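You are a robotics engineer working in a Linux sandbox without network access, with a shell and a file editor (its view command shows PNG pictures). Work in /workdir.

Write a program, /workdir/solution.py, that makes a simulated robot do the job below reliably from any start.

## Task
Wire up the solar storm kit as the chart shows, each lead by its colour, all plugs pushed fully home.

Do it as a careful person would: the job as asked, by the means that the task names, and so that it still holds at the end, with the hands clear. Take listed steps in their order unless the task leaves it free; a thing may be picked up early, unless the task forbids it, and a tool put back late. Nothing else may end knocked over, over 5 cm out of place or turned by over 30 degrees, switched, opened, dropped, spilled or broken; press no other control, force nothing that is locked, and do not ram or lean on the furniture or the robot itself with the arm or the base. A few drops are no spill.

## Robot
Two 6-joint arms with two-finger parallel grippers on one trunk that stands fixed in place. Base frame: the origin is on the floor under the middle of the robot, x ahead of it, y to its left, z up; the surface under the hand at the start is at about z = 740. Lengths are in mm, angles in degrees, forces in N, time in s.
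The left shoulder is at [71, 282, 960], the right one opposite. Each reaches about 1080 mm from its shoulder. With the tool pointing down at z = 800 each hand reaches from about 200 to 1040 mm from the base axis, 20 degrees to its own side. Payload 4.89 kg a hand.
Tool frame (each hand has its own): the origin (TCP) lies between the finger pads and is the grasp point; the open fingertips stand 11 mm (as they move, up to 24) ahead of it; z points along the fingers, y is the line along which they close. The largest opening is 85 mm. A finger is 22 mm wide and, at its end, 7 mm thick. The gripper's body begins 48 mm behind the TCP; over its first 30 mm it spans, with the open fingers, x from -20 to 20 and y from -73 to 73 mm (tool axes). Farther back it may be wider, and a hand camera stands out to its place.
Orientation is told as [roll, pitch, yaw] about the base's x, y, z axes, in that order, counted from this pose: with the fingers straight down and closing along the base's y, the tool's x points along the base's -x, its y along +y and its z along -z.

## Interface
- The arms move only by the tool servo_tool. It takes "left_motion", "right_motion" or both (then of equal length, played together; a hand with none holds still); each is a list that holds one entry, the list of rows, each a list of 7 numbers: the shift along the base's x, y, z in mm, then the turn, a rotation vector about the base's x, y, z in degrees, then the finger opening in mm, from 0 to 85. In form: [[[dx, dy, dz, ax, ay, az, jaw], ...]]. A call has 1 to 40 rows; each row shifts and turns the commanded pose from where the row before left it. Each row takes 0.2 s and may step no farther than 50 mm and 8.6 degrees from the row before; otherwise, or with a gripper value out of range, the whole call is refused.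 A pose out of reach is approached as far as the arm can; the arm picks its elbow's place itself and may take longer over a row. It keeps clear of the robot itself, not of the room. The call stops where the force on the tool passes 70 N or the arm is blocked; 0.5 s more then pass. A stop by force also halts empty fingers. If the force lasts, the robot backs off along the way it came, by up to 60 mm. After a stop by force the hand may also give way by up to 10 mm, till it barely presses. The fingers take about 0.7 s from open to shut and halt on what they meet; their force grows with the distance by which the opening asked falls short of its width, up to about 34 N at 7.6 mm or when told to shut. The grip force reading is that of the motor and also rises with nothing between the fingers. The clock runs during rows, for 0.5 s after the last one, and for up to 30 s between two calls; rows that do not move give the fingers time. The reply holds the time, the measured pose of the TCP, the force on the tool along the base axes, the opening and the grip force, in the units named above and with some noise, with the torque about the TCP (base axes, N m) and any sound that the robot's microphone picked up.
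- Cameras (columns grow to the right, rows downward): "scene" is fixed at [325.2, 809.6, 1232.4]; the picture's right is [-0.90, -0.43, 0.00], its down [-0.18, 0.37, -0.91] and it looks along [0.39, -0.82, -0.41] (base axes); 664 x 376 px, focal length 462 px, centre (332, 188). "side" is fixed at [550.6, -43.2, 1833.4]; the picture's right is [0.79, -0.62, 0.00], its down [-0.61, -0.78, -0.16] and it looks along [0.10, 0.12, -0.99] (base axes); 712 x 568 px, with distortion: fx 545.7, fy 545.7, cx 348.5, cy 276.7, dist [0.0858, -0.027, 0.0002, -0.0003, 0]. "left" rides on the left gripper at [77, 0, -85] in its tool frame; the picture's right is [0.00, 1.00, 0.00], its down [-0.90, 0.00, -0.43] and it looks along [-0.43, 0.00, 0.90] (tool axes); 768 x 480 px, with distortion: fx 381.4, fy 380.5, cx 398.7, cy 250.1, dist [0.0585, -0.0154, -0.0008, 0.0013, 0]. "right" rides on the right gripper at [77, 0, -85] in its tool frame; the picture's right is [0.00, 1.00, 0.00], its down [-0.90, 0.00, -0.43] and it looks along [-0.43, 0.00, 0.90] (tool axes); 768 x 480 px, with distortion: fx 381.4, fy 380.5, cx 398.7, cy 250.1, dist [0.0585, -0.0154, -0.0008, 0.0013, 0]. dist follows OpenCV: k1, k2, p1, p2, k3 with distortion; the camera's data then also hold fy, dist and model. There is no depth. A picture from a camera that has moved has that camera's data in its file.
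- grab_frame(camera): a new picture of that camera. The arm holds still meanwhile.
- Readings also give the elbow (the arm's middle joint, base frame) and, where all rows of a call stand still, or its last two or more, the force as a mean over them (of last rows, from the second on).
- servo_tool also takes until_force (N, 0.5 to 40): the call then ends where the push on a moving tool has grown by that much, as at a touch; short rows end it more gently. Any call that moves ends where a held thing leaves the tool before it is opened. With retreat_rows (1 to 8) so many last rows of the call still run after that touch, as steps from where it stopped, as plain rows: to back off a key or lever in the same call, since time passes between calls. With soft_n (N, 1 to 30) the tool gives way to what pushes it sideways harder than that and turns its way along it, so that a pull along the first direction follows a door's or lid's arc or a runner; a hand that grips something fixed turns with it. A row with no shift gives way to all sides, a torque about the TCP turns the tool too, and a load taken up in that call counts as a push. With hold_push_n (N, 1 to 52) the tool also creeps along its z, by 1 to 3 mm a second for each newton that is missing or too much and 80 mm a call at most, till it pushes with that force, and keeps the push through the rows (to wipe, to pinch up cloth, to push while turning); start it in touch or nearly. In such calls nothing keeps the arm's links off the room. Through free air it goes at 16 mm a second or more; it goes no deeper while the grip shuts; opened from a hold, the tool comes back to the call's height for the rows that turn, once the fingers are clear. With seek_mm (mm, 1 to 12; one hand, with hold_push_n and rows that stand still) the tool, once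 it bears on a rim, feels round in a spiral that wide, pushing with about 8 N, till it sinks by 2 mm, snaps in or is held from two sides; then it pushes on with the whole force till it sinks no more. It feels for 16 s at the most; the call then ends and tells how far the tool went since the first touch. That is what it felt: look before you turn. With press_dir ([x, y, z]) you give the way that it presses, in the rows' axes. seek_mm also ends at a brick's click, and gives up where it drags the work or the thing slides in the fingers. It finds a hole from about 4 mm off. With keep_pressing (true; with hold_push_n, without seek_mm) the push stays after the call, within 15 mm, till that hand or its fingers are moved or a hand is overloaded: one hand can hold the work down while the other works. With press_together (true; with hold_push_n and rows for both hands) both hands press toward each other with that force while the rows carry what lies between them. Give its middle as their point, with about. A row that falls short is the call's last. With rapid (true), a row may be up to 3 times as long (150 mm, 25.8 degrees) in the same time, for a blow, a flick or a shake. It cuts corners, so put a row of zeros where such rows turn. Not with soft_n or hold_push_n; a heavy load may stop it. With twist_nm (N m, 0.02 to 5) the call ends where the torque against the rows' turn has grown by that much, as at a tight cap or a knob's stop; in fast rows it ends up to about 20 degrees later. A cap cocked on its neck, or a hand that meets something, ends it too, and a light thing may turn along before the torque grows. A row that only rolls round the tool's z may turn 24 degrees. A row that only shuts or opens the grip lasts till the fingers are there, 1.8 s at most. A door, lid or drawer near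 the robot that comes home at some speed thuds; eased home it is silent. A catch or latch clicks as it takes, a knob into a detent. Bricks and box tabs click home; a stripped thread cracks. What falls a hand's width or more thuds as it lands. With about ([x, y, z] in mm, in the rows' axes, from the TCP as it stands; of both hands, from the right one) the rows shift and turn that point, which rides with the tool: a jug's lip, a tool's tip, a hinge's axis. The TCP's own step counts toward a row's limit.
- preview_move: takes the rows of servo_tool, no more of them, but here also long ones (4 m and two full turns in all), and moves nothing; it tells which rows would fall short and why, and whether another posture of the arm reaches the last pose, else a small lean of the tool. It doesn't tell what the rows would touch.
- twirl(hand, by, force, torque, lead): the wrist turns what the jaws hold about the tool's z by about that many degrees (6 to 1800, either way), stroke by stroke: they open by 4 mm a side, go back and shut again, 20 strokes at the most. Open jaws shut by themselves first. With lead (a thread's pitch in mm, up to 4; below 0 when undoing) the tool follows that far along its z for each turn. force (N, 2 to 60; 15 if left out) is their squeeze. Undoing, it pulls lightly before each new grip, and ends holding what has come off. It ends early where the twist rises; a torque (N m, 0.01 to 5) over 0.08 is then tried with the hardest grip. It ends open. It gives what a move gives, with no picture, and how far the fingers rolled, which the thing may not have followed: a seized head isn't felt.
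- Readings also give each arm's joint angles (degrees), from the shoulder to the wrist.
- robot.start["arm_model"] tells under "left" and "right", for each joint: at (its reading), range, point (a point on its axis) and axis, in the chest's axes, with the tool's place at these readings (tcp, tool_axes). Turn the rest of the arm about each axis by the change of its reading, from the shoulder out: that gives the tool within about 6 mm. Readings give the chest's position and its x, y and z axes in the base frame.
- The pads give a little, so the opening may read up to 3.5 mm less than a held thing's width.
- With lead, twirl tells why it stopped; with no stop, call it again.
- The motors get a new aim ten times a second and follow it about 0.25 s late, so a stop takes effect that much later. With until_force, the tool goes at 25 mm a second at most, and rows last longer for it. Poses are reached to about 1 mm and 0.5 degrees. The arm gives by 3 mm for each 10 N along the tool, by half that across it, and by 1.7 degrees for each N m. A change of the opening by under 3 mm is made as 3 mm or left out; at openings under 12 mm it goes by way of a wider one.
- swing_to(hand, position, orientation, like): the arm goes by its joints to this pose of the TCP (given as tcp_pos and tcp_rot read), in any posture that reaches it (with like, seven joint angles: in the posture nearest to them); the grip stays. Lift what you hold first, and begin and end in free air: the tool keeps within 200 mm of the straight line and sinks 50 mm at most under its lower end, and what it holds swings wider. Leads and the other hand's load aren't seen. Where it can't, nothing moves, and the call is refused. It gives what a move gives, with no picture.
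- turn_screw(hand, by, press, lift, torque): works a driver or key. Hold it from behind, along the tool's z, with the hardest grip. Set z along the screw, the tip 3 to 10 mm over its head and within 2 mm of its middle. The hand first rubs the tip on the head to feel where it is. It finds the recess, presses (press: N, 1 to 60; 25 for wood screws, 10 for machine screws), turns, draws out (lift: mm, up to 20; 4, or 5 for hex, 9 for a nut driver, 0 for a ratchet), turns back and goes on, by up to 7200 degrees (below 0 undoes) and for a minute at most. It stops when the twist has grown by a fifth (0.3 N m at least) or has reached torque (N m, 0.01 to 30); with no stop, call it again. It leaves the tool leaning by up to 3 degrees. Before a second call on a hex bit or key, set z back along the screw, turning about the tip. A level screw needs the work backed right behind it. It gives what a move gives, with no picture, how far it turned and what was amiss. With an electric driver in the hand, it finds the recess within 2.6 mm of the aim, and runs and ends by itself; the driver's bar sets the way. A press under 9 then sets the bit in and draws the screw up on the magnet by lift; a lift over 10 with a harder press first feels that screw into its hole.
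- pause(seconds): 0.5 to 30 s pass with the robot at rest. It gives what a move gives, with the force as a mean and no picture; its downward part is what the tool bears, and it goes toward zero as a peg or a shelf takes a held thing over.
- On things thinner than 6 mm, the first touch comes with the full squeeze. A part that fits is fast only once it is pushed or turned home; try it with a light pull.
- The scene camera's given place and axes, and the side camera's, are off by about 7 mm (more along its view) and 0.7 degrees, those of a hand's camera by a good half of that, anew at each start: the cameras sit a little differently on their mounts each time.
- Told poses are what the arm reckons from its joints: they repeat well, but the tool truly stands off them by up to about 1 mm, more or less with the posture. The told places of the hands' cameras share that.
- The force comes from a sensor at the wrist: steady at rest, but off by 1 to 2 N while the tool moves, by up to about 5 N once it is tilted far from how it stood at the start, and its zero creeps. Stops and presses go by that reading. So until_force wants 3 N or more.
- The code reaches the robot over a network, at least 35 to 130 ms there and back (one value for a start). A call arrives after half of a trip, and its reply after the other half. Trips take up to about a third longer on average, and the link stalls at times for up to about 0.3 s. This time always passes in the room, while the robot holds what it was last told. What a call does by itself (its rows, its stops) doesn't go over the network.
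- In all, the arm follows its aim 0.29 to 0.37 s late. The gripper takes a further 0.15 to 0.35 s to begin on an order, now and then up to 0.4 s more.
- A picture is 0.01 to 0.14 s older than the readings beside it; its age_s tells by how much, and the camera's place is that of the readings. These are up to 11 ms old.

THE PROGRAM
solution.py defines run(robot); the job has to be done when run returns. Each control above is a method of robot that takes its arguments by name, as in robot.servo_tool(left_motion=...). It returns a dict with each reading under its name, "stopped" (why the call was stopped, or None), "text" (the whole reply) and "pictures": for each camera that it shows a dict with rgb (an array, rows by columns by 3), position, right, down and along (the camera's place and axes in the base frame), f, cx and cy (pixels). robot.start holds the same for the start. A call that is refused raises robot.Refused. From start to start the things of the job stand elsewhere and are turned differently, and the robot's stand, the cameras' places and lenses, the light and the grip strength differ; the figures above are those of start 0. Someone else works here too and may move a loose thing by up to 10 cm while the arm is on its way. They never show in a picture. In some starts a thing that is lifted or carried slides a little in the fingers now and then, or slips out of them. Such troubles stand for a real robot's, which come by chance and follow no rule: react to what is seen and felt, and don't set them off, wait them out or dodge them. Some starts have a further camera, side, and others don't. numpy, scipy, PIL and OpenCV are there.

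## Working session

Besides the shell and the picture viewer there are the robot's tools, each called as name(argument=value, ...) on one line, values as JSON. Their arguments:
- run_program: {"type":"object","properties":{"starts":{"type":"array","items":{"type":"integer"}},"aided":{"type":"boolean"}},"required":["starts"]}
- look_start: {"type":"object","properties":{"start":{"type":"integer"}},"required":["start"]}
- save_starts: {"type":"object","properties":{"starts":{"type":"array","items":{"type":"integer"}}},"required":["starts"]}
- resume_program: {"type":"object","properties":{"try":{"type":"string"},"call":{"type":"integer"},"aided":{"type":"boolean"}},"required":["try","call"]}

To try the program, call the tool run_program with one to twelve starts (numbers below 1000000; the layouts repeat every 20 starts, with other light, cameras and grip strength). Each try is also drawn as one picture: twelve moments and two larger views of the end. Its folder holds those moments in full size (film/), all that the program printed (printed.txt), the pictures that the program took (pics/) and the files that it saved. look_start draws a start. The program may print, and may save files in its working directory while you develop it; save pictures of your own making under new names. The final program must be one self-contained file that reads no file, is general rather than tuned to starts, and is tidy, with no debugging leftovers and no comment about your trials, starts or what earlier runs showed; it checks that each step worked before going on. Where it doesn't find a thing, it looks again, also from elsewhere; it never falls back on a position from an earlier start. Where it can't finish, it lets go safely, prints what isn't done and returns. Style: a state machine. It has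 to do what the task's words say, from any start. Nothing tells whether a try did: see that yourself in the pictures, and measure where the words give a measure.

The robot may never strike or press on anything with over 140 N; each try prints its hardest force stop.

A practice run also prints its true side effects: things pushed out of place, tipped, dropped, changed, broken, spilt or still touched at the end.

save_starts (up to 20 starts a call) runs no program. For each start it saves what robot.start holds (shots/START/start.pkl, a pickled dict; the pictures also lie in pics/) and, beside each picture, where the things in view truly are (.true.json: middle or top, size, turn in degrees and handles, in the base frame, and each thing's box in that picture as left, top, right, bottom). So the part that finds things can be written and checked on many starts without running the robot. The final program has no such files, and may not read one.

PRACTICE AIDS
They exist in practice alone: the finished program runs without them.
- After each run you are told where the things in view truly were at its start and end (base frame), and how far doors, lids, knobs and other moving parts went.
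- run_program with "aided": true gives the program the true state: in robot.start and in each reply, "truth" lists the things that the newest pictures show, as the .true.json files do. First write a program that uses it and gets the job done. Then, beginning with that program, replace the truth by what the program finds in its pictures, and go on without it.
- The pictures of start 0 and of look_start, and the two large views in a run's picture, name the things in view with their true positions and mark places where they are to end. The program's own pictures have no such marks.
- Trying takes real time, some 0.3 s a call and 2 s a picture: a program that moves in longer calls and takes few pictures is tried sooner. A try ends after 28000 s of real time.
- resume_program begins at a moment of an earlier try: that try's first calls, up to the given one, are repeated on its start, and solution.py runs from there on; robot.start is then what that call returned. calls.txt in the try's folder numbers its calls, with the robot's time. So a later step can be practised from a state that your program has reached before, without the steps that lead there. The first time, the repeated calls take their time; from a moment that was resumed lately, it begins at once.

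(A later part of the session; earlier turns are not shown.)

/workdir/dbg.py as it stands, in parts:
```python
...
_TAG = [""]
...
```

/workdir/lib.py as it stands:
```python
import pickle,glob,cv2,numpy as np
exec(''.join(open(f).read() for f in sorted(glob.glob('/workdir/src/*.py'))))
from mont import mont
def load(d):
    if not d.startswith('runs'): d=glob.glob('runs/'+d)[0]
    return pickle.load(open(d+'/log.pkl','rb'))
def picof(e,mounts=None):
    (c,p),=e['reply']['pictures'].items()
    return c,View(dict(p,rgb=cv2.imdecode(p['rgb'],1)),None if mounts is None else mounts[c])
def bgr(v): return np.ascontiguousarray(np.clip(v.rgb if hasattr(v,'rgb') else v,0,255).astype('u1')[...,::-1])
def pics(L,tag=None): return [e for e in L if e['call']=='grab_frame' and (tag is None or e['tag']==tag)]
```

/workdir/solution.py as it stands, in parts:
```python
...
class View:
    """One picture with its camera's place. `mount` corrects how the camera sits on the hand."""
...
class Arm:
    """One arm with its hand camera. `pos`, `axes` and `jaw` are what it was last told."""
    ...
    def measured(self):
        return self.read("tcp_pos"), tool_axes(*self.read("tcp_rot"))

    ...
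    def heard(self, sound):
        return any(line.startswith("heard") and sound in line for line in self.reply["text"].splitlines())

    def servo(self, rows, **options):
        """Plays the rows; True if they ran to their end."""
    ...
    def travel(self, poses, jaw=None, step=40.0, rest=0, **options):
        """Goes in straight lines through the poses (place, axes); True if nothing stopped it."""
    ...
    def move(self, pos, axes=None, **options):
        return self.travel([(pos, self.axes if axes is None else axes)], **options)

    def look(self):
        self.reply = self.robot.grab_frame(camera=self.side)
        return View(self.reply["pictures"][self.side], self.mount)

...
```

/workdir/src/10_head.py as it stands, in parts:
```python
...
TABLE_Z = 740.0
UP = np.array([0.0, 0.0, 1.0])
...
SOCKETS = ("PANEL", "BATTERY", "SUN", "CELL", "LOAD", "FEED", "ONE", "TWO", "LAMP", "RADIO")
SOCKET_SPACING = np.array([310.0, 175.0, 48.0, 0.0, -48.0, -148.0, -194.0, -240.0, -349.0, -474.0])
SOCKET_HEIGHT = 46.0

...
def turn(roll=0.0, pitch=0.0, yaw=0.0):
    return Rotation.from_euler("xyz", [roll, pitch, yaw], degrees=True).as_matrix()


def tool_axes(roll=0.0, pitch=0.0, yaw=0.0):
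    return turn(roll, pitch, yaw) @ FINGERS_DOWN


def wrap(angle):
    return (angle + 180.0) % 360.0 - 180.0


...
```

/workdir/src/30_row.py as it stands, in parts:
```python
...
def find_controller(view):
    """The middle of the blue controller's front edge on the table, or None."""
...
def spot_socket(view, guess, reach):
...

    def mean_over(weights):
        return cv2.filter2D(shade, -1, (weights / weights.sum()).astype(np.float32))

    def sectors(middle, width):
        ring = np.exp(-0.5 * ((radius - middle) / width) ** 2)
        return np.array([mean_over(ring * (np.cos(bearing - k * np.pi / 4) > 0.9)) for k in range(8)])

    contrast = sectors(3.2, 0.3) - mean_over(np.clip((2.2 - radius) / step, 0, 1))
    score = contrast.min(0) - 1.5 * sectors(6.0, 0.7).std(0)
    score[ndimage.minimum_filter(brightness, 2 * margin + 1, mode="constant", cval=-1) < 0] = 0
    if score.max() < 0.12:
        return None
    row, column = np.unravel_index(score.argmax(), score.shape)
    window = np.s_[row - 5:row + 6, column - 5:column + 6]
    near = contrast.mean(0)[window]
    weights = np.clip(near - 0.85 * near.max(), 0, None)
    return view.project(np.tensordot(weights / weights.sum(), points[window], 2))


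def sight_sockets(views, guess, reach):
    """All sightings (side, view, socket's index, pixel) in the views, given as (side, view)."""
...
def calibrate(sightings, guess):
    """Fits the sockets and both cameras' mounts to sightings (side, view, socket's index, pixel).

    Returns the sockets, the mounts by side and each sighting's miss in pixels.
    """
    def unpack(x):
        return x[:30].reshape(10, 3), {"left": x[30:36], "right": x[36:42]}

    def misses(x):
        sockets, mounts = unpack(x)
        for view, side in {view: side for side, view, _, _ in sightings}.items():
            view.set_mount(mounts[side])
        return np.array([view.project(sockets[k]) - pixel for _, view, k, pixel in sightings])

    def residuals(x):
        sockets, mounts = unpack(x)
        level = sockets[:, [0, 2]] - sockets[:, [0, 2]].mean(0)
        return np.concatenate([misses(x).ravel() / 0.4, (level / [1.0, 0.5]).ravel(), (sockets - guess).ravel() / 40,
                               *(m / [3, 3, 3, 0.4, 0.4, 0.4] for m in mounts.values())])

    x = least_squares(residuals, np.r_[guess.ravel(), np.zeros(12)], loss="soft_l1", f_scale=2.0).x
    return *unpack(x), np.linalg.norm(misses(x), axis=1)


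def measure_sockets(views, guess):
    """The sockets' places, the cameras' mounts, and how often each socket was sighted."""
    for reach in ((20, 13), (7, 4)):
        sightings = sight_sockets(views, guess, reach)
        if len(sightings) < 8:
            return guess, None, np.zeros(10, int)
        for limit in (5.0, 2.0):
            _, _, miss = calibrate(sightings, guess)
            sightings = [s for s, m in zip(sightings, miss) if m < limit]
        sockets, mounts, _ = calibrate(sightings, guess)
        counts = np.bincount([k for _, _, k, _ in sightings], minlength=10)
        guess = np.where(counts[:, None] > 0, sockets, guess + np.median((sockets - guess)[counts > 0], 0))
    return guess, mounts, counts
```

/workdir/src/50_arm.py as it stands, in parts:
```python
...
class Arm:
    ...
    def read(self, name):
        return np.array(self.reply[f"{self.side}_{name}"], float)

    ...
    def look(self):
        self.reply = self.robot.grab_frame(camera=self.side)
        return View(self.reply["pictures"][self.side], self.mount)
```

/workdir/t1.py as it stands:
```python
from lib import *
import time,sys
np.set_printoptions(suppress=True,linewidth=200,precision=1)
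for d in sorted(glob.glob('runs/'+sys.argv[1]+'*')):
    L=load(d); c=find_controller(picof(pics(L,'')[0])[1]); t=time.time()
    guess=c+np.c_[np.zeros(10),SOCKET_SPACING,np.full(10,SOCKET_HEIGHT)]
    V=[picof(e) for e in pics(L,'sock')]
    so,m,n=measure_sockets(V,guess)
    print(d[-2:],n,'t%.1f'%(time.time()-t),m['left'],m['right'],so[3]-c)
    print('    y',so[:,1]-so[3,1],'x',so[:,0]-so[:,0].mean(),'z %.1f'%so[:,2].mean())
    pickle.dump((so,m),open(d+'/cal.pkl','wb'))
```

View /workdir/v/a.png

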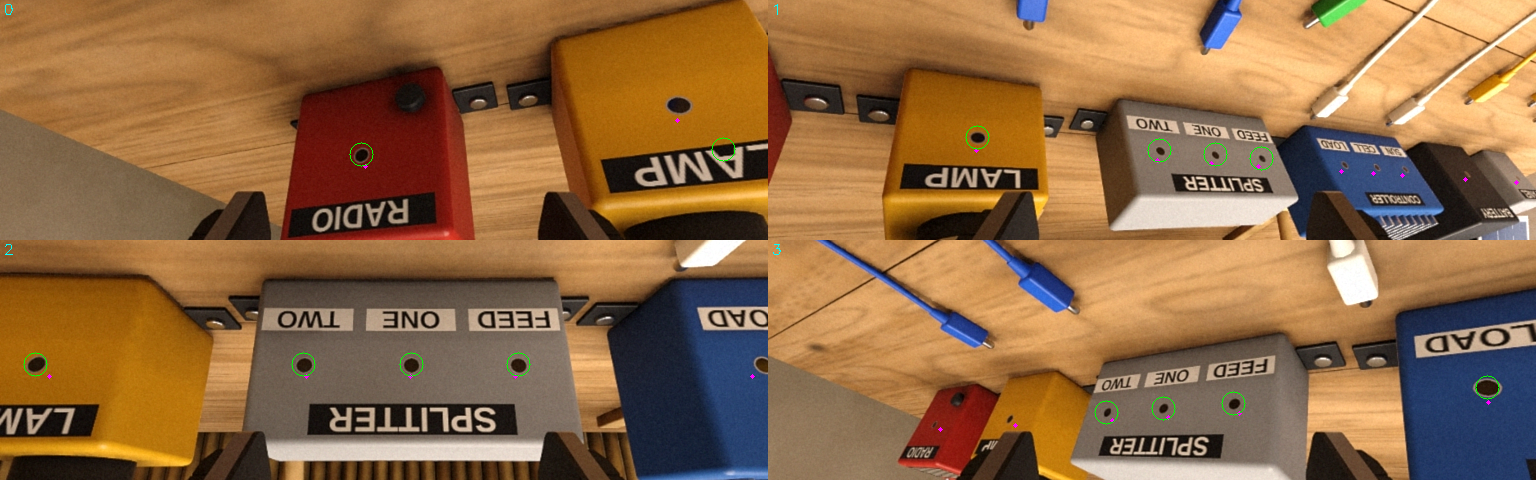

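```bash
cd /workdir; python3 - <<'E'
s=open('src/30_row.py').read()
s=s.replace("contrast = sectors(3.2, 0.3) - mean","contrast = np.maximum(sectors(3.2, 0.3), sectors(4.0, 0.3)) - mean")
s=s.replace("near = contrast.mean(0)[window]","near = (sectors(3.2, 0.3).mean(0) - hole)[window]")
s=s.replace("""    contrast = np.maximum(sectors(3.2, 0.3), sectors(4.0, 0.3)) - mean_over(np.clip((2.2 - radius) / step, 0, 1))
    score = contrast.min(0) - 1.5 * sectors(6.0, 0.7).std(0)""","""    hole, ring = mean_over(np.clip((2.2 - radius) / step, 0, 1)), sectors(3.2, 0.3)
    score = np.maximum(ring, sectors(4.2, 0.3)).min(0) - hole - 2 * sectors(6.0, 0.7).std(0)""")
s=s.replace("(sectors(3.2, 0.3).mean(0) - hole)[window]","(ring.mean(0) - hole)[window]")
s=s.replace("""    window = np.s_[row - 5:row + 6, column - 5:column + 6]""","""    window = np.s_[row - 7:row + 8, column - 7:column + 8]""")
s=s.replace("""        level = sockets[:, [0, 2]] - sockets[:, [0, 2]].mean(0)
        return np.concatenate([misses(x).ravel() / 0.4, (level / [1.0, 0.5]).ravel(), (sockets - guess).ravel() / 40,
""","""        shift = (sockets - guess).mean(0)
        return np.concatenate([misses(x).ravel() / 0.4, ((sockets - guess - shift) / [0.6, 2.0, 0.4]).ravel(),
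""")
s=s.replace("""    x = least_squares(residuals, np.r_[guess.ravel(), np.zeros(12)], loss="soft_l1", f_scale=2.0).x
""","""    x = np.r_[guess.ravel(), np.zeros(12)]
    for loss in ("soft_l1", "cauchy"):
        x = least_squares(residuals, x, loss=loss, f_scale=2.5, max_nfev=30).x
""")
a=s.index('def measure_sockets')
s=s[:a]+'''def measure_sockets(views, guess):
    """The sockets' places, the cameras' mounts, and how often each socket was sighted."""
    sockets, mounts, counts = guess, None, np.zeros(10, int)
    for reach in ((20, 13), (6, 3)):
        sightings = sight_sockets(views, sockets, reach)
        if len(sightings) < 8:
            break
        sockets, mounts, miss = calibrate(sightings, guess)
        counts = np.bincount([k for (_, _, k, _), m in zip(sightings, miss) if m < 2.0], minlength=10)
    return sockets, mounts, counts

'''
open('src/30_row.py','w').write(s)
s=open('src/10_head.py').read()
s=s.replace("-148.0, -194.0, -240.0, -349.0, -474.0","-149.0, -195.0, -241.0, -350.0, -475.0")
open('src/10_head.py','w').write(s)
E
python3 t1.py 006
```

```text
24 [1 4 3 3 0 3 3 3 2 1] t4.7 [ 2.3 -1.1  1.7  0.1  0.2 -0.5] [ 2.   1.  11.8  0.3  0.   0.7] [-5.3  3.5 44.1]
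    y [ 310.3  175.    48.     0.   -48.4 -149.8 -195.6 -242.1 -351.2 -475.7] x [-0.2 -0.5 -0.2 -0.1 -0.   0.6  0.2  0.2 -0.1  0.1] z 784.0
27 [1 4 3 3 2 3 3 3 3 1] t4.8 [-1.4  3.2 -5.1  0.2  0.1 -0.3] [-2.3  2.1 -8.3  0.5  0.2  0. ] [-2.1 -2.6 45.3]
    y [ 310.4  175.4   48.4    0.   -47.6 -149.4 -195.2 -241.1 -349.8 -475.2] x [-0.2 -0.2 -0.2  0.1 -0.2  0.4 -0.   0.1  0.3  0.1] z 785.5
35 [1 4 3 3 3 3 3 3 3 1] t4.6 [-1.   2.5 -7.1  0.2  0.1 -0.2] [ 6.5 -1.7 -0.8 -0.1 -0.1  0.2] [-2.1  0.1 44.8]
    y [ 309.9  174.6   47.8    0.   -49.1 -150.2 -196.3 -242.3 -351.3 -476. ] x [-0.1 -0.  -0.2 -0.3  0.7  0.3  0.2  0.1 -0.5 -0.1] z 784.7
36 [1 4 3 3 1 3 3 3 3 1] t4.6 [ 1.6 -0.  -5.1  0.3  0.2 -0.1] [-4.3 -0.8 -1.   0.4  0.1  0.1] [-3.2  1.1 44.7]
    y [ 310.5  175.2   48.1    0.   -48.5 -148.  -194.3 -240.3 -349.3 -474.2] x [ 0.1  0.2  0.3  0.3  0.2 -0.2 -0.4 -0.2 -0.4 -0.1] z 785.0
45 [1 4 3 3 3 3 3 3 3 1] t4.3 [-1.8 -0.5 -5.8  0.5 -0.3  0.1] [ 3.1  2.1 -4.8 -0.1  0.3  0. ] [-2.3  1.3 45.2]
    y [ 310.2  175.2   48.     0.   -47.8 -148.5 -194.4 -240.4 -349.7 -474.5] x [ 0.   0.   0.2  0.3 -0.   0.1 -0.1  0.  -0.3 -0.2] z 785.3
51 [1 4 3 3 0 3 3 3 3 1] t4.2 [ 5.5 -1.9 -4.8 -0.1  0.4  0.1] [-0.1 -0.2  9.3 -0.1  0.4  0.1] [-8.9  4.  43.8]
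    y [ 309.8  174.8   47.9    0.   -47.4 -147.9 -194.1 -239.7 -348.8 -473.4] x [-0.   0.  -0.4 -0.5  0.   0.2  0.1  0.1  0.4  0.2] z 783.7
62 [1 4 3 3 1 3 3 3 3 1] t4.3 [ 0.7 -4.9  3.7 -0.2  0.2  0.4] [ 1.3 -1.2 -4.9 -0.1 -0.  -0.7] [-15.3   1.7  45.1]
    y [ 309.5  174.7   47.8    0.   -48.7 -149.8 -195.8 -241.8 -350.6 -475.6] x [-0.   0.  -0.2 -0.4  0.1  0.3  0.1  0.2 -0.1 -0. ] z 785.0
79 [1 4 3 3 2 3 3 3 3 1] t4.1 [-2.7  0.9 -6.1  0.1 -0.2 -0.2] [-1.5  1.9 -0.9  0.  -0.3  0.1] [-4.8  0.3 44.3]
    y [ 310.   175.    47.9    0.   -48.1 -148.9 -194.9 -241.  -350.1 -474.7] x [ 0.2  0.5  0.7  0.7  0.6 -0.5 -0.6 -0.6 -1.  -0. ] z 784.6
```

```bash
cd /workdir; sed -i 's/SOCKET_HEIGHT = 46.0/SOCKET_HEIGHT = 45.0/' src/10_head.py; sed -i 's|m / \[3, 3, 3, 0.4, 0.4, 0.4\]|m / [2.5, 2.5, 6, 0.35, 0.35, 0.35]|' src/30_row.py; cat > exp2.py <<'E'
CAM=np.array([77,0,-85.])
def run(robot):
    out=open('notes.txt','w')
    def note(*a): print(*a,file=out,flush=True)
    np.set_printoptions(suppress=True,linewidth=200,precision=1)
    A={s:Arm(robot,s) for s in('left','right')}
    a=A['left']; a.move([560,200,1050],tool_axes(0,-20),rest=1)
    c=find_controller(a.look())
    def park(a): a.move([c[0]-260,c[1]-80+a.sign*480,1000],tool_axes(0,0),step=50)
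    def campose(cam,R): return np.array(cam)-R@CAM,R
    park(A['right'])
    V=[]
    for s,vs in dict(left=[(330,190,120,0,-38,-18),(190,175,160,0,-22,20),(110,200,95,0,-48,-15),(-20,190,130,10,-35,10)],right=[(-490,190,120,0,-38,18),(-350,175,160,0,-22,-20),(-260,200,95,0,-48,15),(-110,190,130,-10,-35,-8)]).items():
        a=A[s]; _TAG[0]='sock'
        for y,back,h,ro,pi,ya in vs:
            p,R=campose(c+[-back,y,h],tool_axes(ro,pi,ya))
            a.travel([([p[0]-40,p[1],940],R)]*int(a.pos[2]>980)+[(p,R)],rest=1); V.append((s,a.look()))
        _TAG[0]='top'
        a.travel([(a.pos+[-40,0,80],a.axes),campose(c+[-190,-80+a.sign*200,390],tool_axes(0,15))],rest=1); a.look()
        park(a)
    so,m,n=measure_sockets(V,c+np.c_[np.zeros(10),SOCKET_SPACING,np.full(10,SOCKET_HEIGHT)])
    _pickle.dump((so,m),open('cal.pkl','wb')); note(n,so[3],m)
    for s in A: A[s].mount=m[s]
    def truth(col):
        return sorted([(np.array(t['centre']),wrap(t['yaw']+90),t['tilt']) for t in robot.truth if t['name']==col+' plug'],key=lambda t:-t[0][1])
    pairs=dict(blue=(7,9),green=(4,5),white=(6,8),yellow=(0,2),red=(1,3))
    T=-18
    def do(a,col,k,pl):
        P,yaw,tilt=pl
        note(col,SOCKETS[k],'from',P-so[3]*[1,1,0],yaw,tilt)
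        if abs(yaw)>110: note('SKIP'); return
        f=turn(0,0,yaw)[:,0]; R=tool_axes(0,T,yaw)
        g=np.array([P[0],P[1],max(P[2],746.5)+21.7])-f*(3+21.7*np.tan(np.radians(-T)))
        _TAG[0]='nadir '+col
        cam=np.array([min(P[0]-25,so[3,0]-125),P[1],TABLE_Z+215]); p,Rn=campose(cam,tool_axes(0,8,0))
        a.travel([([a.pos[0],a.pos[1],max(a.pos[2],870)],a.axes),(p,Rn)],jaw=28,rest=1); a.look()
        _TAG[0]='lat '+col
        a.move(g+[0,0,70]-20*f+70*np.cross(UP,f)*np.sign(-yaw+0.1),R,rest=1); a.look()
        _TAG[0]='hover '+col
        a.move(g+[0,0,45],R,rest=1); a.look()
        ok=a.move(g,step=5,until_force=5); 
        _TAG[0]='low '+col
        if not ok: note('  blocked at',a.pos-g); a.look()
        a.move(a.pos,jaw=0); note('  grip',a.read('opening'),a.read('grip_force'),a.read('contact_force'))
        off=np.array([3+21.7*np.tan(np.radians(-T)),0,-21.7])
        R=tool_axes(0,T,0); seat=so[k]-[14,0,0]-off
        _TAG[0]='held '+col
        a.travel([(a.pos+[0,0,65],a.axes),(seat+[-80,0,30],R),(seat+[-75,0,0],R)],step=30,rest=1); a.look()
        note('  held',a.read('opening'),a.read('contact_force'),[t for t in truth(col) if abs(t[0][2]-785)<12 and t[0][0]<so[k,0]-50],a.measured()[0]+off)
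        _TAG[0]='push '+col
        a.move(seat+[-13,0,0],step=25)
        a.move(seat+[8,0,0],step=1,until_force=24); note('  push',a.measured()[0]-seat,a.read('contact_force'),a.heard('snap'),bool(a.reply['stopped']))
        if not a.heard('snap'):
            a.servo([[0]*7]*5,hold_push_n=26,seek_mm=4,press_dir=[1,0,0]);  note('  seek',a.measured()[0]-seat,a.read('contact_force'),a.heard('snap'),a.reply['stopped'])
        a.move(a.pos,jaw=26)
        _TAG[0]='seated '+col
        a.move(a.pos+[-16,0,50],step=25,rest=1); a.look()
        note('  now',[(t[0]-so[k],t[1],t[2]) for t in truth(col)])
    for col in ('blue','green','white','yellow','red'):
        a=A['left' if col in('yellow','red') else 'right']
        if col=='yellow': A['right'].move(A['right'].pos+[-50,0,80]); park(A['right'])
        P=truth(col); ks=pairs[col]
        # first end: the one that leaves the other plug on its own side and nearest
        gap=[so[ks[0],1]-P[1][0][1],P[0][0][1]-so[ks[1],1]]
        first=int(np.argmin([abs(g-200) for g in gap])); note('gap',np.array(gap),first)
        do(a,col,ks[first],P[first])
        P=sorted(truth(col),key=lambda t:-np.linalg.norm(t[0]-so[ks[first]]))
        do(a,col,ks[1-first],P[0])
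        _TAG[0]='top '+col
        a.travel([(a.pos+[-40,0,80],a.axes),campose([c[0]-190,so[list(ks),1].mean(),1130],tool_axes(0,15))],rest=1); a.look()
    note('end',robot.truth and a.reply['clock'])
E
cat src/*.py exp2.py dbg.py > solution.py
```

```text
(no output)
```

run_program(starts=[0,16,15,4], aided=true)

```text
start 0: the program ran to its end; ended at 53 s after 35 calls; force stops 0; side effects: solar blue lead a is still touched; picture: runs/007_start0/film.png
truly, at the start (base frame, mm): red lead middle [515.0, 213.0, 741.0]; red plug middle [581.0, 324.0, 747.0], turned -53.0 degrees; red plug middle [635.0, 231.0, 747.0], turned -55.0 degrees; yellow lead middle [585.0, 140.0, 744.0]; yellow plug middle [709.0, 163.0, 746.0], turned -105.0 degrees; yellow plug middle [682.0, 62.0, 746.0], turned -105.0 degrees; white lead middle [593.0, 80.0, 744.0]; white plug middle [715.0, 102.0, 746.0], turned -104.0 degrees; white plug middle [690.0, 1.0, 746.0], turned -104.0 degrees; green lead middle [588.0, -117.0, 743.0]; green plug middle [708.0, -84.0, 746.0], turned -99.0 degrees; green plug middle [692.0, -186.0, 746.0], turned -99.0 degrees; blue lead middle [638.0, -275.0, 743.0]; blue plug middle [761.0, -260.0, 746.0], turned -107.0 degrees; blue plug middle [730.0, -359.0, 746.0], turned -107.0 degrees
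truly, at the end (base frame, mm): red lead middle [515.0, 213.0, 741.0]; red plug middle [581.0, 324.0, 747.0], turned -53.0 degrees; red plug middle [635.0, 231.0, 747.0], turned -55.0 degrees; yellow lead middle [585.0, 140.0, 744.0]; yellow plug middle [709.0, 163.0, 746.0], turned -105.0 degrees; yellow plug middle [682.0, 62.0, 746.0], turned -105.0 degrees; white lead middle [593.0, 80.0, 744.0]; white plug middle [715.0, 102.0, 746.0], turned -104.0 degrees; white plug middle [690.0, 1.0, 746.0], turned -104.0 degrees; green lead middle [588.0, -117.0, 743.0]; green plug middle [708.0, -84.0, 746.0], turned -99.0 degrees; green plug middle [692.0, -186.0, 746.0], turned -99.0 degrees; blue lead middle [623.0, -232.0, 752.0]; blue plug middle [719.0, -132.0, 784.0], turned -90.0 degrees; blue plug middle [731.0, -357.0, 746.0], turned -118.0 degrees
Traceback (most recent call last):
  File "solution.py", line 347, in run
    try: _run(_Spy(robot))
         ~~~~^^^^^^^^^^^^^
  File "solution.py", line 318, in run
    do(a,col,ks[first],P[first])
    ~~^^^^^^^^^^^^^^^^^^^^^^^^^^
  File "solution.py", line 301, in do
    note('  held',a.read('opening'),a.read('contact_force'),[t for t in truth(col) if abs(t[0][2]-785)<12 and t[0][0]<so[k,0]-50],a.measured()[0]+off)
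                  ~~~~~~^^^^^^^^^^^
  File "solution.py", line 214, in read
    return np.array(self.reply[f"{self.side}_{name}"], float)
                    ~~~~~~~~~~^^^^^^^^^^^^^^^^^^^^^^^
KeyError: 'right_opening'

start 16: the program ran to its end; ended at 51 s after 35 calls; force stops 0; side effects: solar blue lead a is still touched; picture: runs/007_start16/film.png
truly, at the start (base frame, mm): red lead middle [647.0, 490.0, 743.0]; red plug middle [762.0, 539.0, 746.0], turned -92.0 degrees; red plug middle [759.0, 435.0, 746.0], turned -92.0 degrees; yellow lead middle [587.0, 112.0, 743.0]; yellow plug middle [684.0, 191.0, 746.0], turned -75.0 degrees; yellow plug middle [710.0, 90.0, 746.0], turned -75.0 degrees; white lead middle [609.0, 69.0, 748.0]; white plug middle [714.0, 133.0, 746.0], turned -84.0 degrees; white plug middle [724.0, 29.0, 747.0], turned -84.0 degrees; green lead middle [579.0, -84.0, 743.0]; green plug middle [658.0, 13.0, 746.0], turned -64.0 degrees; green plug middle [704.0, -80.0, 746.0], turned -64.0 degrees; blue lead middle [651.0, -258.0, 743.0]; blue plug middle [759.0, -197.0, 746.0], turned -85.0 degrees; blue plug middle [768.0, -300.0, 746.0], turned -85.0 degrees
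truly, at the end (base frame, mm): red lead middle [647.0, 490.0, 743.0]; red plug middle [762.0, 539.0, 746.0], turned -92.0 degrees; red plug middle [759.0, 435.0, 746.0], turned -92.0 degrees; yellow lead middle [587.0, 112.0, 743.0]; yellow plug middle [684.0, 191.0, 746.0], turned -75.0 degrees; yellow plug middle [710.0, 90.0, 746.0], turned -75.0 degrees; white lead middle [609.0, 69.0, 748.0]; white plug middle [714.0, 133.0, 746.0], turned -84.0 degrees; white plug middle [724.0, 29.0, 747.0], turned -84.0 degrees; green lead middle [579.0, -84.0, 743.0]; green plug middle [658.0, 13.0, 746.0], turned -64.0 degrees; green plug middle [704.0, -80.0, 746.0], turned -64.0 degrees; blue lead middle [644.0, -186.0, 752.0]; blue plug middle [722.0, -82.0, 785.0], turned -90.0 degrees; blue plug middle [770.0, -296.0, 746.0], turned -111.0 degrees
Traceback (most recent call last):
  File "solution.py", line 347, in run
    try: _run(_Spy(robot))
         ~~~~^^^^^^^^^^^^^
  File "solution.py", line 318, in run
    do(a,col,ks[first],P[first])
    ~~^^^^^^^^^^^^^^^^^^^^^^^^^^
  File "solution.py", line 301, in do
    note('  held',a.read('opening'),a.read('contact_force'),[t for t in truth(col) if abs(t[0][2]-785)<12 and t[0][0]<so[k,0]-50],a.measured()[0]+off)
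                  ~~~~~~^^^^^^^^^^^
  File "solution.py", line 214, in read
    return np.array(self.reply[f"{self.side}_{name}"], float)
                    ~~~~~~~~~~^^^^^^^^^^^^^^^^^^^^^^^
KeyError: 'right_opening'

start 15: the program ran to its end; ended at 53 s after 35 calls; force stops 0; side effects: solar blue lead a is still touched; picture: runs/007_start15/film.png
truly, at the start (base frame, mm): red lead middle [576.0, 240.0, 741.0]; red plug middle [685.0, 300.0, 746.0], turned -86.0 degrees; red plug middle [693.0, 197.0, 746.0], turned -86.0 degrees; yellow lead middle [598.0, 12.0, 743.0]; yellow plug middle [698.0, 87.0, 747.0], turned -77.0 degrees; yellow plug middle [721.0, -15.0, 746.0], turned -78.0 degrees; white lead middle [710.0, 124.0, 743.0]; white plug middle [828.0, 164.0, 746.0], turned -96.0 degrees; white plug middle [818.0, 60.0, 746.0], turned -96.0 degrees; green lead middle [662.0, -135.0, 744.0]; green plug middle [779.0, -95.0, 746.0], turned -91.0 degrees; green plug middle [772.0, -192.0, 746.0], turned -96.0 degrees; blue lead middle [605.0, -237.0, 743.0]; blue plug middle [725.0, -263.0, 746.0], turned -128.0 degrees; blue plug middle [667.0, -347.0, 746.0], turned -127.0 degrees
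truly, at the end (base frame, mm): red lead middle [576.0, 240.0, 741.0]; red plug middle [685.0, 300.0, 746.0], turned -86.0 degrees; red plug middle [693.0, 197.0, 746.0], turned -86.0 degrees; yellow lead middle [598.0, 12.0, 743.0]; yellow plug middle [698.0, 87.0, 747.0], turned -77.0 degrees; yellow plug middle [721.0, -15.0, 746.0], turned -78.0 degrees; white lead middle [710.0, 124.0, 743.0]; white plug middle [828.0, 164.0, 746.0], turned -96.0 degrees; white plug middle [818.0, 60.0, 746.0], turned -96.0 degrees; green lead middle [662.0, -136.0, 743.0]; green plug middle [779.0, -95.0, 746.0], turned -91.0 degrees; green plug middle [772.0, -192.0, 746.0], turned -95.0 degrees; blue lead middle [622.0, -219.0, 753.0]; blue plug middle [770.0, -182.0, 784.0], turned -90.0 degrees; blue plug middle [667.0, -347.0, 746.0], turned -126.0 degrees
Traceback (most recent call last):
  File "solution.py", line 347, in run
    try: _run(_Spy(robot))
         ~~~~^^^^^^^^^^^^^
  File "solution.py", line 318, in run
    do(a,col,ks[first],P[first])
    ~~^^^^^^^^^^^^^^^^^^^^^^^^^^
  File "solution.py", line 301, in do
    note('  held',a.read('opening'),a.read('contact_force'),[t for t in truth(col) if abs(t[0][2]-785)<12 and t[0][0]<so[k,0]-50],a.measured()[0]+off)
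                  ~~~~~~^^^^^^^^^^^
  File "solution.py", line 214, in read
    return np.array(self.reply[f"{self.side}_{name}"], float)
                    ~~~~~~~~~~^^^^^^^^^^^^^^^^^^^^^^^
KeyError: 'right_opening'

start 4: the program ran to its end; ended at 52 s after 35 calls; force stops 0; side effects: solar blue lead b is still touched; picture: runs/007_start4/film.png
truly, at the start (base frame, mm): red lead middle [431.0, 397.0, 743.0]; red plug middle [525.0, 478.0, 746.0], turned -74.0 degrees; red plug middle [554.0, 379.0, 746.0], turned -74.0 degrees; yellow lead middle [413.0, 216.0, 743.0]; yellow plug middle [536.0, 233.0, 746.0], turned -107.0 degrees; yellow plug middle [507.0, 133.0, 746.0], turned -107.0 degrees; white lead middle [481.0, 83.0, 745.0]; white plug middle [581.0, 145.0, 746.0], turned -79.0 degrees; white plug middle [601.0, 43.0, 746.0], turned -79.0 degrees; green lead middle [492.0, 26.0, 743.0]; green plug middle [599.0, 90.0, 746.0], turned -84.0 degrees; green plug middle [611.0, -14.0, 746.0], turned -84.0 degrees; blue lead middle [494.0, -103.0, 743.0]; blue plug middle [616.0, -130.0, 746.0], turned -127.0 degrees; blue plug middle [553.0, -213.0, 746.0], turned -127.0 degrees
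truly, at the end (base frame, mm): red lead middle [431.0, 397.0, 743.0]; red plug middle [525.0, 478.0, 746.0], turned -74.0 degrees; red plug middle [554.0, 379.0, 746.0], turned -74.0 degrees; yellow lead middle [413.0, 216.0, 743.0]; yellow plug middle [536.0, 233.0, 746.0], turned -107.0 degrees; yellow plug middle [507.0, 133.0, 746.0], turned -107.0 degrees; white lead middle [481.0, 83.0, 745.0]; white plug middle [581.0, 145.0, 746.0], turned -79.0 degrees; white plug middle [601.0, 43.0, 746.0], turned -79.0 degrees; green lead middle [492.0, 26.0, 743.0]; green plug middle [599.0, 90.0, 746.0], turned -84.0 degrees; green plug middle [611.0, -14.0, 746.0], turned -84.0 degrees; blue lead middle [487.0, -224.0, 752.0]; blue plug middle [616.0, -138.0, 746.0], turned -78.0 degrees; blue plug middle [571.0, -317.0, 786.0], turned -90.0 degrees
Traceback (most recent call last):
  File "solution.py", line 347, in run
    try: _run(_Spy(robot))
         ~~~~^^^^^^^^^^^^^
  File "solution.py", line 318, in run
    do(a,col,ks[first],P[first])
    ~~^^^^^^^^^^^^^^^^^^^^^^^^^^
  File "solution.py", line 301, in do
    note('  held',a.read('opening'),a.read('contact_force'),[t for t in truth(col) if abs(t[0][2]-785)<12 and t[0][0]<so[k,0]-50],a.measured()[0]+off)
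                  ~~~~~~^^^^^^^^^^^
  File "solution.py", line 214, in read
    return np.array(self.reply[f"{self.side}_{name}"], float)
                    ~~~~~~~~~~^^^^^^^^^^^^^^^^^^^^^^^
KeyError: 'right_opening'
```

```bash
cd /workdir; for d in runs/007*; do echo $d; cat $d/time.txt;  sed 's/array//g; s/np.float64//g; s/  */ /g' $d/notes.txt | cut -c1-150 | awk '/^ /{printf "%s",$0;next}{printf "\n%s",$0}' ;  done | head -24
```

```text
runs/007_start0
real 143 cpu 5

[2 4 2 3 4 3 2 3 4 2] [807.9 109.5 784.2] {'left': ([ 0.2, -1. , -1.2, -0.3, -0.1, 0.1]), 'right': ([-1. , -1.5, 3.6, -0. , -0.1, -0.4])}
gap [228. 105.2] 0
blue TWO from [ -46.9 -369.5 746. ] -17.0 90 grip 13.1 33.9 [-0.4 -0.2 -0.7]runs/007_start15
real 146 cpu 6

[2 4 2 3 4 3 2 3 4 2] [859.1 58.9 784.6] {'left': ([-0.1, 2.1, 1.3, -0.1, -0. , 0.1]), 'right': ([-0.2, -2. , -0.3, -0.1, -0.7, -0.3])}
gap [165.2 152.7] 0
blue TWO from [-134.1 -321.9 746. ] -38.0 90 grip 12.7 34.7 [-0.5 -0.8 0.3]runs/007_start16
real 138 cpu 5

[2 4 2 3 4 3 2 3 4 2] [810.8 160.1 784.8] {'left': ([ 1.4, 5.6, 6. , -0.2, -0.2, 0. ]), 'right': ([-3.4, -2.4, 1.9, -0.2, 0. , -0. ])}
gap [219.3 117.6] 0
blue TWO from [ -51.8 -357.1 746. ] 5.0 90 grip 13.3 36.2 [ 0.3 0. -0.1]runs/007_start4
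real 141 cpu 5

[2 4 2 3 4 3 2 2 4 2] [660.1 158.6 785.8] {'left': ([ 1.4, -1.5, -1.7, -0.1, -0.6, 0.4]), 'right': ([-5.5, -0.1, 2.5, 0. , -0.1, 0.3])}
gap [130.8 186.3] 1
blue RADIO from [-107.1 -371.6 746. ] -37.0 90 grip 12.7 40.9 [-0.7 0.2 0.7]
```

```bash
cd /workdir; python3 - <<'E'
s=open('src/50_arm.py').read()
s=s.replace('''        self.reply = self.robot.grab_frame(camera=self.side)
        return View(self.reply["pictures"][self.side], self.mount)''','''        return View(self.robot.grab_frame(camera=self.side)["pictures"][self.side], self.mount)''')
open('src/50_arm.py','w').write(s)
E
cat src/*.py exp2.py dbg.py > solution.py
```

```text
(no output)
```

run_program(starts=[0,16,15,4], aided=true)

```text
start 0: the program ran to its end; ended at 332 s after 192 calls; force stops 1, the hardest at 74 N; side effects: none; picture: runs/008_start0/film.png
truly, at the start (base frame, mm): red lead middle [515.0, 213.0, 741.0]; red plug middle [581.0, 324.0, 747.0], turned -53.0 degrees; red plug middle [635.0, 231.0, 747.0], turned -55.0 degrees; yellow lead middle [585.0, 140.0, 744.0]; yellow plug middle [709.0, 163.0, 746.0], turned -105.0 degrees; yellow plug middle [682.0, 62.0, 746.0], turned -105.0 degrees; white lead middle [593.0, 80.0, 744.0]; white plug middle [715.0, 102.0, 746.0], turned -104.0 degrees; white plug middle [690.0, 1.0, 746.0], turned -104.0 degrees; green lead middle [588.0, -117.0, 743.0]; green plug middle [708.0, -84.0, 746.0], turned -99.0 degrees; green plug middle [692.0, -186.0, 746.0], turned -99.0 degrees; blue lead middle [638.0, -275.0, 743.0]; blue plug middle [761.0, -260.0, 746.0], turned -107.0 degrees; blue plug middle [730.0, -359.0, 746.0], turned -107.0 degrees
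truly, at the end (base frame, mm): red lead middle [686.0, 175.0, 767.0]; red plug middle [796.0, 110.0, 785.0], turned -90.0 degrees; red plug middle [642.0, 343.0, 747.0], turned -65.0 degrees; yellow lead middle [704.0, 288.0, 761.0]; yellow plug middle [796.0, 420.0, 785.0], turned -89.0 degrees; yellow plug middle [796.0, 158.0, 785.0], turned -90.0 degrees; white lead middle [683.0, -159.0, 761.0]; white plug middle [790.0, -85.0, 786.0], turned -90.0 degrees; white plug middle [792.0, -240.0, 785.0], turned -91.0 degrees; green lead middle [720.0, -32.0, 775.0]; green plug middle [796.0, 62.0, 785.0], turned -89.0 degrees; green plug middle [788.0, -50.0, 749.0], turned 69.0 degrees; blue lead middle [760.0, -193.0, 777.0]; blue plug middle [795.0, -132.0, 785.0], turned -88.0 degrees; blue plug middle [795.0, -364.0, 785.0], turned -93.0 degrees

start 16: the program ran to its end; ended at 302 s after 191 calls; force stops 3, the hardest at 84 N; side effects: none; picture: runs/008_start16/film.png
truly, at the start (base frame, mm): red lead middle [647.0, 490.0, 743.0]; red plug middle [762.0, 539.0, 746.0], turned -92.0 degrees; red plug middle [759.0, 435.0, 746.0], turned -92.0 degrees; yellow lead middle [587.0, 112.0, 743.0]; yellow plug middle [684.0, 191.0, 746.0], turned -75.0 degrees; yellow plug middle [710.0, 90.0, 746.0], turned -75.0 degrees; white lead middle [609.0, 69.0, 748.0]; white plug middle [714.0, 133.0, 746.0], turned -84.0 degrees; white plug middle [724.0, 29.0, 747.0], turned -84.0 degrees; green lead middle [579.0, -84.0, 743.0]; green plug middle [658.0, 13.0, 746.0], turned -64.0 degrees; green plug middle [704.0, -80.0, 746.0], turned -64.0 degrees; blue lead middle [651.0, -258.0, 743.0]; blue plug middle [759.0, -197.0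, 746.0], turned -85.0 degrees; blue plug middle [768.0, -300.0, 746.0], turned -85.0 degrees
truly, at the end (base frame, mm): red lead middle [689.0, 248.0, 764.0]; red plug middle [796.0, 335.0, 785.0], turned -90.0 degrees; red plug middle [796.0, 160.0, 785.0], turned -90.0 degrees; yellow lead middle [704.0, 336.0, 760.0]; yellow plug middle [796.0, 470.0, 785.0], turned -89.0 degrees; yellow plug middle [796.0, 208.0, 785.0], turned -90.0 degrees; white lead middle [696.0, 157.0, 755.0]; white plug middle [789.0, 202.0, 750.0], turned -115.0 degrees; white plug middle [809.0, 62.0, 746.0], turned -112.0 degrees; green lead middle [686.0, 63.0, 762.0]; green plug middle [796.0, 112.0, 785.0], turned -90.0 degrees; green plug middle [796.0, 11.0, 785.0], turned -90.0 degrees; blue lead middle [698.0, -197.0, 762.0]; blue plug middle [796.0, -81.0, 785.0], turned -90.0 degrees; blue plug middle [796.0, -315.0, 785.0], turned -90.0 degrees

start 15: the program ran to its end; ended at 349 s after 192 calls; force stops 0; side effects: none; picture: runs/008_start15/film.png
truly, at the start (base frame, mm): red lead middle [576.0, 240.0, 741.0]; red plug middle [685.0, 300.0, 746.0], turned -86.0 degrees; red plug middle [693.0, 197.0, 746.0], turned -86.0 degrees; yellow lead middle [598.0, 12.0, 743.0]; yellow plug middle [698.0, 87.0, 747.0], turned -77.0 degrees; yellow plug middle [721.0, -15.0, 746.0], turned -78.0 degrees; white lead middle [710.0, 124.0, 743.0]; white plug middle [828.0, 164.0, 746.0], turned -96.0 degrees; white plug middle [818.0, 60.0, 746.0], turned -96.0 degrees; green lead middle [662.0, -135.0, 744.0]; green plug middle [779.0, -95.0, 746.0], turned -91.0 degrees; green plug middle [772.0, -192.0, 746.0], turned -96.0 degrees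; blue lead middle [605.0, -237.0, 743.0]; blue plug middle [725.0, -263.0, 746.0], turned -128.0 degrees; blue plug middle [667.0, -347.0, 746.0], turned -127.0 degrees
truly, at the end (base frame, mm): red lead middle [739.0, 146.0, 763.0]; red plug middle [846.0, 235.0, 785.0], turned -89.0 degrees; red plug middle [846.0, 60.0, 785.0], turned -90.0 degrees; yellow lead middle [754.0, 238.0, 762.0]; yellow plug middle [846.0, 370.0, 786.0], turned -89.0 degrees; yellow plug middle [846.0, 108.0, 785.0], turned -90.0 degrees; white lead middle [707.0, 134.0, 743.0]; white plug middle [828.0, 164.0, 746.0], turned -97.0 degrees; white plug middle [809.0, 57.0, 746.0], turned -106.0 degrees; green lead middle [714.0, -45.0, 753.0]; green plug middle [846.0, 12.0, 785.0], turned -90.0 degrees; green plug middle [785.0, -171.0, 746.0], turned -125.0 degrees; blue lead middle [812.0, -272.0, 756.0]; blue plug middle [843.0, -163.0, 747.0], turned 23.0 degrees; blue plug middle [845.0, -414.0, 785.0], turned -94.0 degrees

start 4: the program ran to its end; ended at 316 s after 190 calls; force stops 1, the hardest at 78 N; side effects: none; picture: runs/008_start4/film.png
truly, at the start (base frame, mm): red lead middle [431.0, 397.0, 743.0]; red plug middle [525.0, 478.0, 746.0], turned -74.0 degrees; red plug middle [554.0, 379.0, 746.0], turned -74.0 degrees; yellow lead middle [413.0, 216.0, 743.0]; yellow plug middle [536.0, 233.0, 746.0], turned -107.0 degrees; yellow plug middle [507.0, 133.0, 746.0], turned -107.0 degrees; white lead middle [481.0, 83.0, 745.0]; white plug middle [581.0, 145.0, 746.0], turned -79.0 degrees; white plug middle [601.0, 43.0, 746.0], turned -79.0 degrees; green lead middle [492.0, 26.0, 743.0]; green plug middle [599.0, 90.0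, 746.0], turned -84.0 degrees; green plug middle [611.0, -14.0, 746.0], turned -84.0 degrees; blue lead middle [494.0, -103.0, 743.0]; blue plug middle [616.0, -130.0, 746.0], turned -127.0 degrees; blue plug middle [553.0, -213.0, 746.0], turned -127.0 degrees
truly, at the end (base frame, mm): red lead middle [526.0, 252.0, 754.0]; red plug middle [636.0, 348.0, 750.0], turned -78.0 degrees; red plug middle [624.0, 136.0, 751.0], turned -117.0 degrees; yellow lead middle [592.0, 300.0, 769.0]; yellow plug middle [646.0, 469.0, 785.0], turned -87.0 degrees; yellow plug middle [646.0, 208.0, 785.0], turned -90.0 degrees; white lead middle [538.0, -103.0, 761.0]; white plug middle [641.0, -35.0, 784.0], turned -90.0 degrees; white plug middle [646.0, -190.0, 785.0], turned -90.0 degrees; green lead middle [575.0, 121.0, 774.0]; green plug middle [645.0, 113.0, 784.0], turned -93.0 degrees; green plug middle [646.0, 10.0, 785.0], turned -87.0 degrees; blue lead middle [548.0, -198.0, 762.0]; blue plug middle [646.0, -81.0, 785.0], turned -90.0 degrees; blue plug middle [646.0, -315.0, 785.0], turned -90.0 degrees
```

```bash
cd /workdir; for d in runs/008*; do echo; echo $d; cat $d/time.txt;  grep -v "^gap\|  grip 1[23]" $d/notes.txt | sed 's/array//g; s/np.float64//g; s/  */ /g; s/[()]//g; s/^ held.*/ /' | cut -c1-150 | awk '/^ /{printf "%s",$0;next}{printf "\n%s",$0}' | sed 's/now.*//' ;  done
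```

```text
runs/008_start0
real 1500 cpu 7

[2 4 2 3 4 3 2 3 4 2] [808.1 110. 785.2] {'left': [ 0.8, -0.1, -1.7, -0.3, -0.1, 0.1], 'right': [-0.9, -0.4, 3. , -0.1, -0.1, -0.4]}
blue TWO from [ -47.1 -370. 746. ] -17.0 90  push [ 1.6 0.3 -0.4] [-20. 0.7 1.9] True False 
blue RADIO from [ -76.1 -466. 746. ] -39.0 90  push [2.6 0.5 0.4] [-21.5 2.5 3.5] True False 
green LOAD from [-100.1 -194. 746. ] -9.0 90  push [3.1 0.4 0.2] [-18.4 0.4 1.2] True False 
green FEED from [-112.1 -289. 746. ] -54.0 90  push [ -5.9 -22.3 -1.3] [ -4.7 -20.8 1.4] False True seek [ -5.9 -31.1 0.2] [-8. -7.5 -1.4] False None 
white LAMP from [-118.1 -109. 746. ] -14.0 90  push [-2.9 -5.9 3.9] [-3.2 -0.5 -0.4] False True seek [ 6.3 -2.6 6.5] [-2.2 0.5 0. ] False stopped in row 5 right hand: it sank and bears again, or is held from two sides; the commanded pose is 
white ONE from [-149.1 -29. 749. ] 81.0 85  push [-5.8 0.6 -0.2] [-2.6 -0.5 0.9] False True seek [1.8 0.4 6.6] [-2.9 0.5 0.6] False stopped in row 5 right hand: it sank and bears again, or is held from two sides; the commanded pose is 
yellow PANEL from [-99.1 53. 746. ] -15.0 90  push [1.6 1. 0.1] [-21.1 4.3 2.1] True False 
yellow SUN from [-120.1 -11. 746. ] -80.0 90  push [3.6 0.7 0.1] [-17.1 5.7 1.1] True False 
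red CELL from [-239.1 268. 746. ] 83.0 90  push [ 1.4 0. -0.3] [-5. 2.9 -0.3] True True 
red BATTERY from [-175.1 242. 747. ] 27.0 89 blocked at [ 1. -1.1 7. ] grip 0.0 27.8 [-0.6 0.3 -1.8]  push [ 7.1 -0.3 0.5] [-1.5 0.4 -0.9] False False seek [7.6 1.4 3. ] [-7. -4.6 -1.4] False None 
end 332.3
runs/008_start15
real 1447 cpu 7

[2 4 2 3 4 3 2 3 4 2] [859.3 59.1 784.3] {'left': [ 0.3, 2.1, 1.4, -0.1, -0. , 0.1], 'right': [ 0.3, -2. , -0. , -0.1, -0.7, -0.3]}
blue TWO from [-134.3 -322.1 746. ] -38.0 90  push [0.6 0.3 0.1] [-4.2 2.3 0.8] True True 
blue RADIO from [-188.3 -407.1 746. ] -61.0 90  push [1.7 0.3 0.3] [-22.7 1.8 3.4] True False 
green LOAD from [ -80.3 -154.1 746. ] -1.0 90  push [2.7 0.9 0.6] [-22.1 -1.4 3.7] True False 
green FEED from [ -85.3 -248.1 746. ] -35.0 90  push [ 3.5 -3.3 -0.5] [-21.9 -10. 1.6] False False seek [ 3.8 -14.1 -0.9] [-4.2 0.8 1.3] False None 
white LAMP from [-41.3 0.9 746. ] -6.0 90 blocked at [ -2. -14.8 8.9] grip 0.0 27.9 [0.2 1.3 3.6]  push [ 6.5 -0.5 0.4] [-5.1 1. 0.2] False False seek [ 6.7 -2.6 -0.8] [-7.4 1.5 3.6] False None 
white ONE from [-31.3 104.9 746. ] -6.0 90 grip 0.0 28.2 [-0.7 1. 0.6]  push [ 10.5 -76. 0.2] [-7.1 -0.6 1.4] False False seek [ 56.5 -85.8 5.6] [-0.5 0. 2.2] False stopped in row 5 right hand: it sank and bears again, or is held from two sides; the commanded pose is 
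yellow PANEL from [-161.3 26.9 747. ] 13.0 89  push [-2.8 0.7 0.4] [1.3 1.3 0.2] False True seek [2.1 0.7 4.3] [-1.6 0.8 2.3] True stopped in row 5 left hand: it sank and bears again, or is held from two sides; the commanded pose is 
yellow SUN from [-138.3 7.9 747. ] -63.0 89  push [-1.6 1.2 0.3] [-4.4 3.2 0.9] True True 
red CELL from [-166.3 137.9 746. ] 4.0 90  push [ 1.1 0.5 -0. ] [-3.7 3.1 1.3] True True 
red BATTERY from [-151.3 230.9 746. ] 60.0 90  push [0.4 0.1 1.3] [-4.8 3.3 2.7] True True 
end 349.1
runs/008_start16
real 1302 cpu 7

[2 4 2 3 4 3 2 3 4 2] [810.3 160.4 784.9] {'left': [ 1.8, 5.4, 5.5, -0.1, -0.2, 0. ], 'right': [-3.8, -2.7, 1.5, -0.1, -0.1, 0. ]}
blue TWO from [ -51.3 -357.4 746. ] 5.0 90  push [-1.6 -0.4 -0.3] [-4.1 1.2 -1.3] True True 
blue RADIO from [ -40.3 -455.4 746. ] -28.0 90  push [ 0.4 -0.1 0.9] [-3.7 2.6 -1. ] True True 
green LOAD from [-152.3 -147.4 746. ] 26.0 90  push [ 0.7 -0.6 -0. ] [-2.8 1.3 -0.3] True True 
green FEED from [-100.3 -235.4 746. ] -36.0 90  push [ 0.3 -0.3 0.1] [-1.7 -0.5 -1. ] True True 
white LAMP from [ 1.7 -87.4 751. ] 75.0 66 blocked at [ 35.7 -21.7 65.7] grip 10.4 35.8 [42.8 -2.5 0.8]  push [ 4.5 58.8 26.5] [-0.1 0.6 1. ] False True seek [84.9 62. 28.2] [-0.1 -0.2 0.5] False None 
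white ONE from [-26.3 10.6 747. ] 43.0 90 blocked at [ 89. -116.1 42.5] grip 0.0 28.6 [0.4 6.2 1.9]  push [ 5.4 -0.8 -0.2] [-6.9 0.5 0.5] False False seek [ 5.5 -1.7 1.4] [-7.8 4.6 -1.1] False None 
yellow PANEL from [-126.3 30.6 746. ] 15.0 90  push [ 1.2 -0.6 -0.8] [-1.4 -0.6 3.8] True True 
yellow SUN from [-105.3 -23.4 746. ] -73.0 90  push [ 0.1 0.3 -0.7] [-2.7 -3. 0.2] True True 
red CELL from [-51.3 274.6 746. ] -2.0 90  push [ 0.9 -0. 0.1] [-3.6 -2.7 3.3] True True 
red BATTERY from [-34.3 197.6 746. ] 20.0 90  push [ 1.5 -0.2 0. ] [-23. -0.9 7.1] True False 
end 302.4
runs/008_start4
real 1489 cpu 7

[2 4 2 3 4 3 2 3 4 2] [660.2 158.7 785.9] {'left': [ 1.3, -1. , -1.7, -0.2, -0.7, 0.4], 'right': [-4.8, 0. , 2.7, -0.1, 0. , 0.3]}
blue RADIO from [-107.2 -371.7 746. ] -37.0 90  push [ 0.8 0.1 -0.4] [-23.4 0.9 3.5] True False 
blue TWO from [ -44.2 -297.7 746. ] 20.0 90  push [ 0.3 -0. -0.5] [-3.7 3.6 -0.2] True True 
green LOAD from [-61.2 -68.7 746. ] 6.0 90  push [1. 0.4 0.1] [-24.6 0.1 1.6] True False 
green FEED from [ -49.2 -172.7 746. ] 6.0 90  push [1.6 0.4 0.6] [-24.3 -0.6 1.5] True False 
white LAMP from [ -57.2 -114.7 746. ] 10.0 90  push [2.1 0.3 0.2] [-3.6 0.7 0.4] True True 
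white ONE from [-128.2 -14.7 748. ] 72.0 84  push [-3.4 0.5 3. ] [-2.5 0.3 0.7] False True seek [ 0.4 -0.1 6.9] [-2.8 -0.5 -0.5] False stopped in row 5 right hand: it sank and bears again, or is held from two sides; the commanded pose is no 
yellow SUN from [-146.2 -88.7 746. ] -34.0 90  push [ 0.1 0.8 -1.6] [-1.8 0.5 -1.1] True True 
yellow PANEL from [-101.2 99.3 746. ] 10.0 90  push [1.5 0.7 0.5] [-20.4 4.9 3. ] True False 
red CELL from [-106.2 220.3 746. ] 16.0 90  push [-7.1 -1.4 0.4] [ 0.3 0.5 -0.7] False True seek [ 5.3 -1.3 2.9] [-4.8 0.5 -1. ] False stopped in row 5 left hand: it sank and bears again, or is held from two sides; the commanded pose is 
red BATTERY from [-132.2 268.3 746. ] 74.0 90  push [-1. 8.2 3.8] [ 0.6 0.8 -0.1] False True seek [-0.8 7.6 4. ] [-9.1 3.4 0.1] False None 
end 316.4
```

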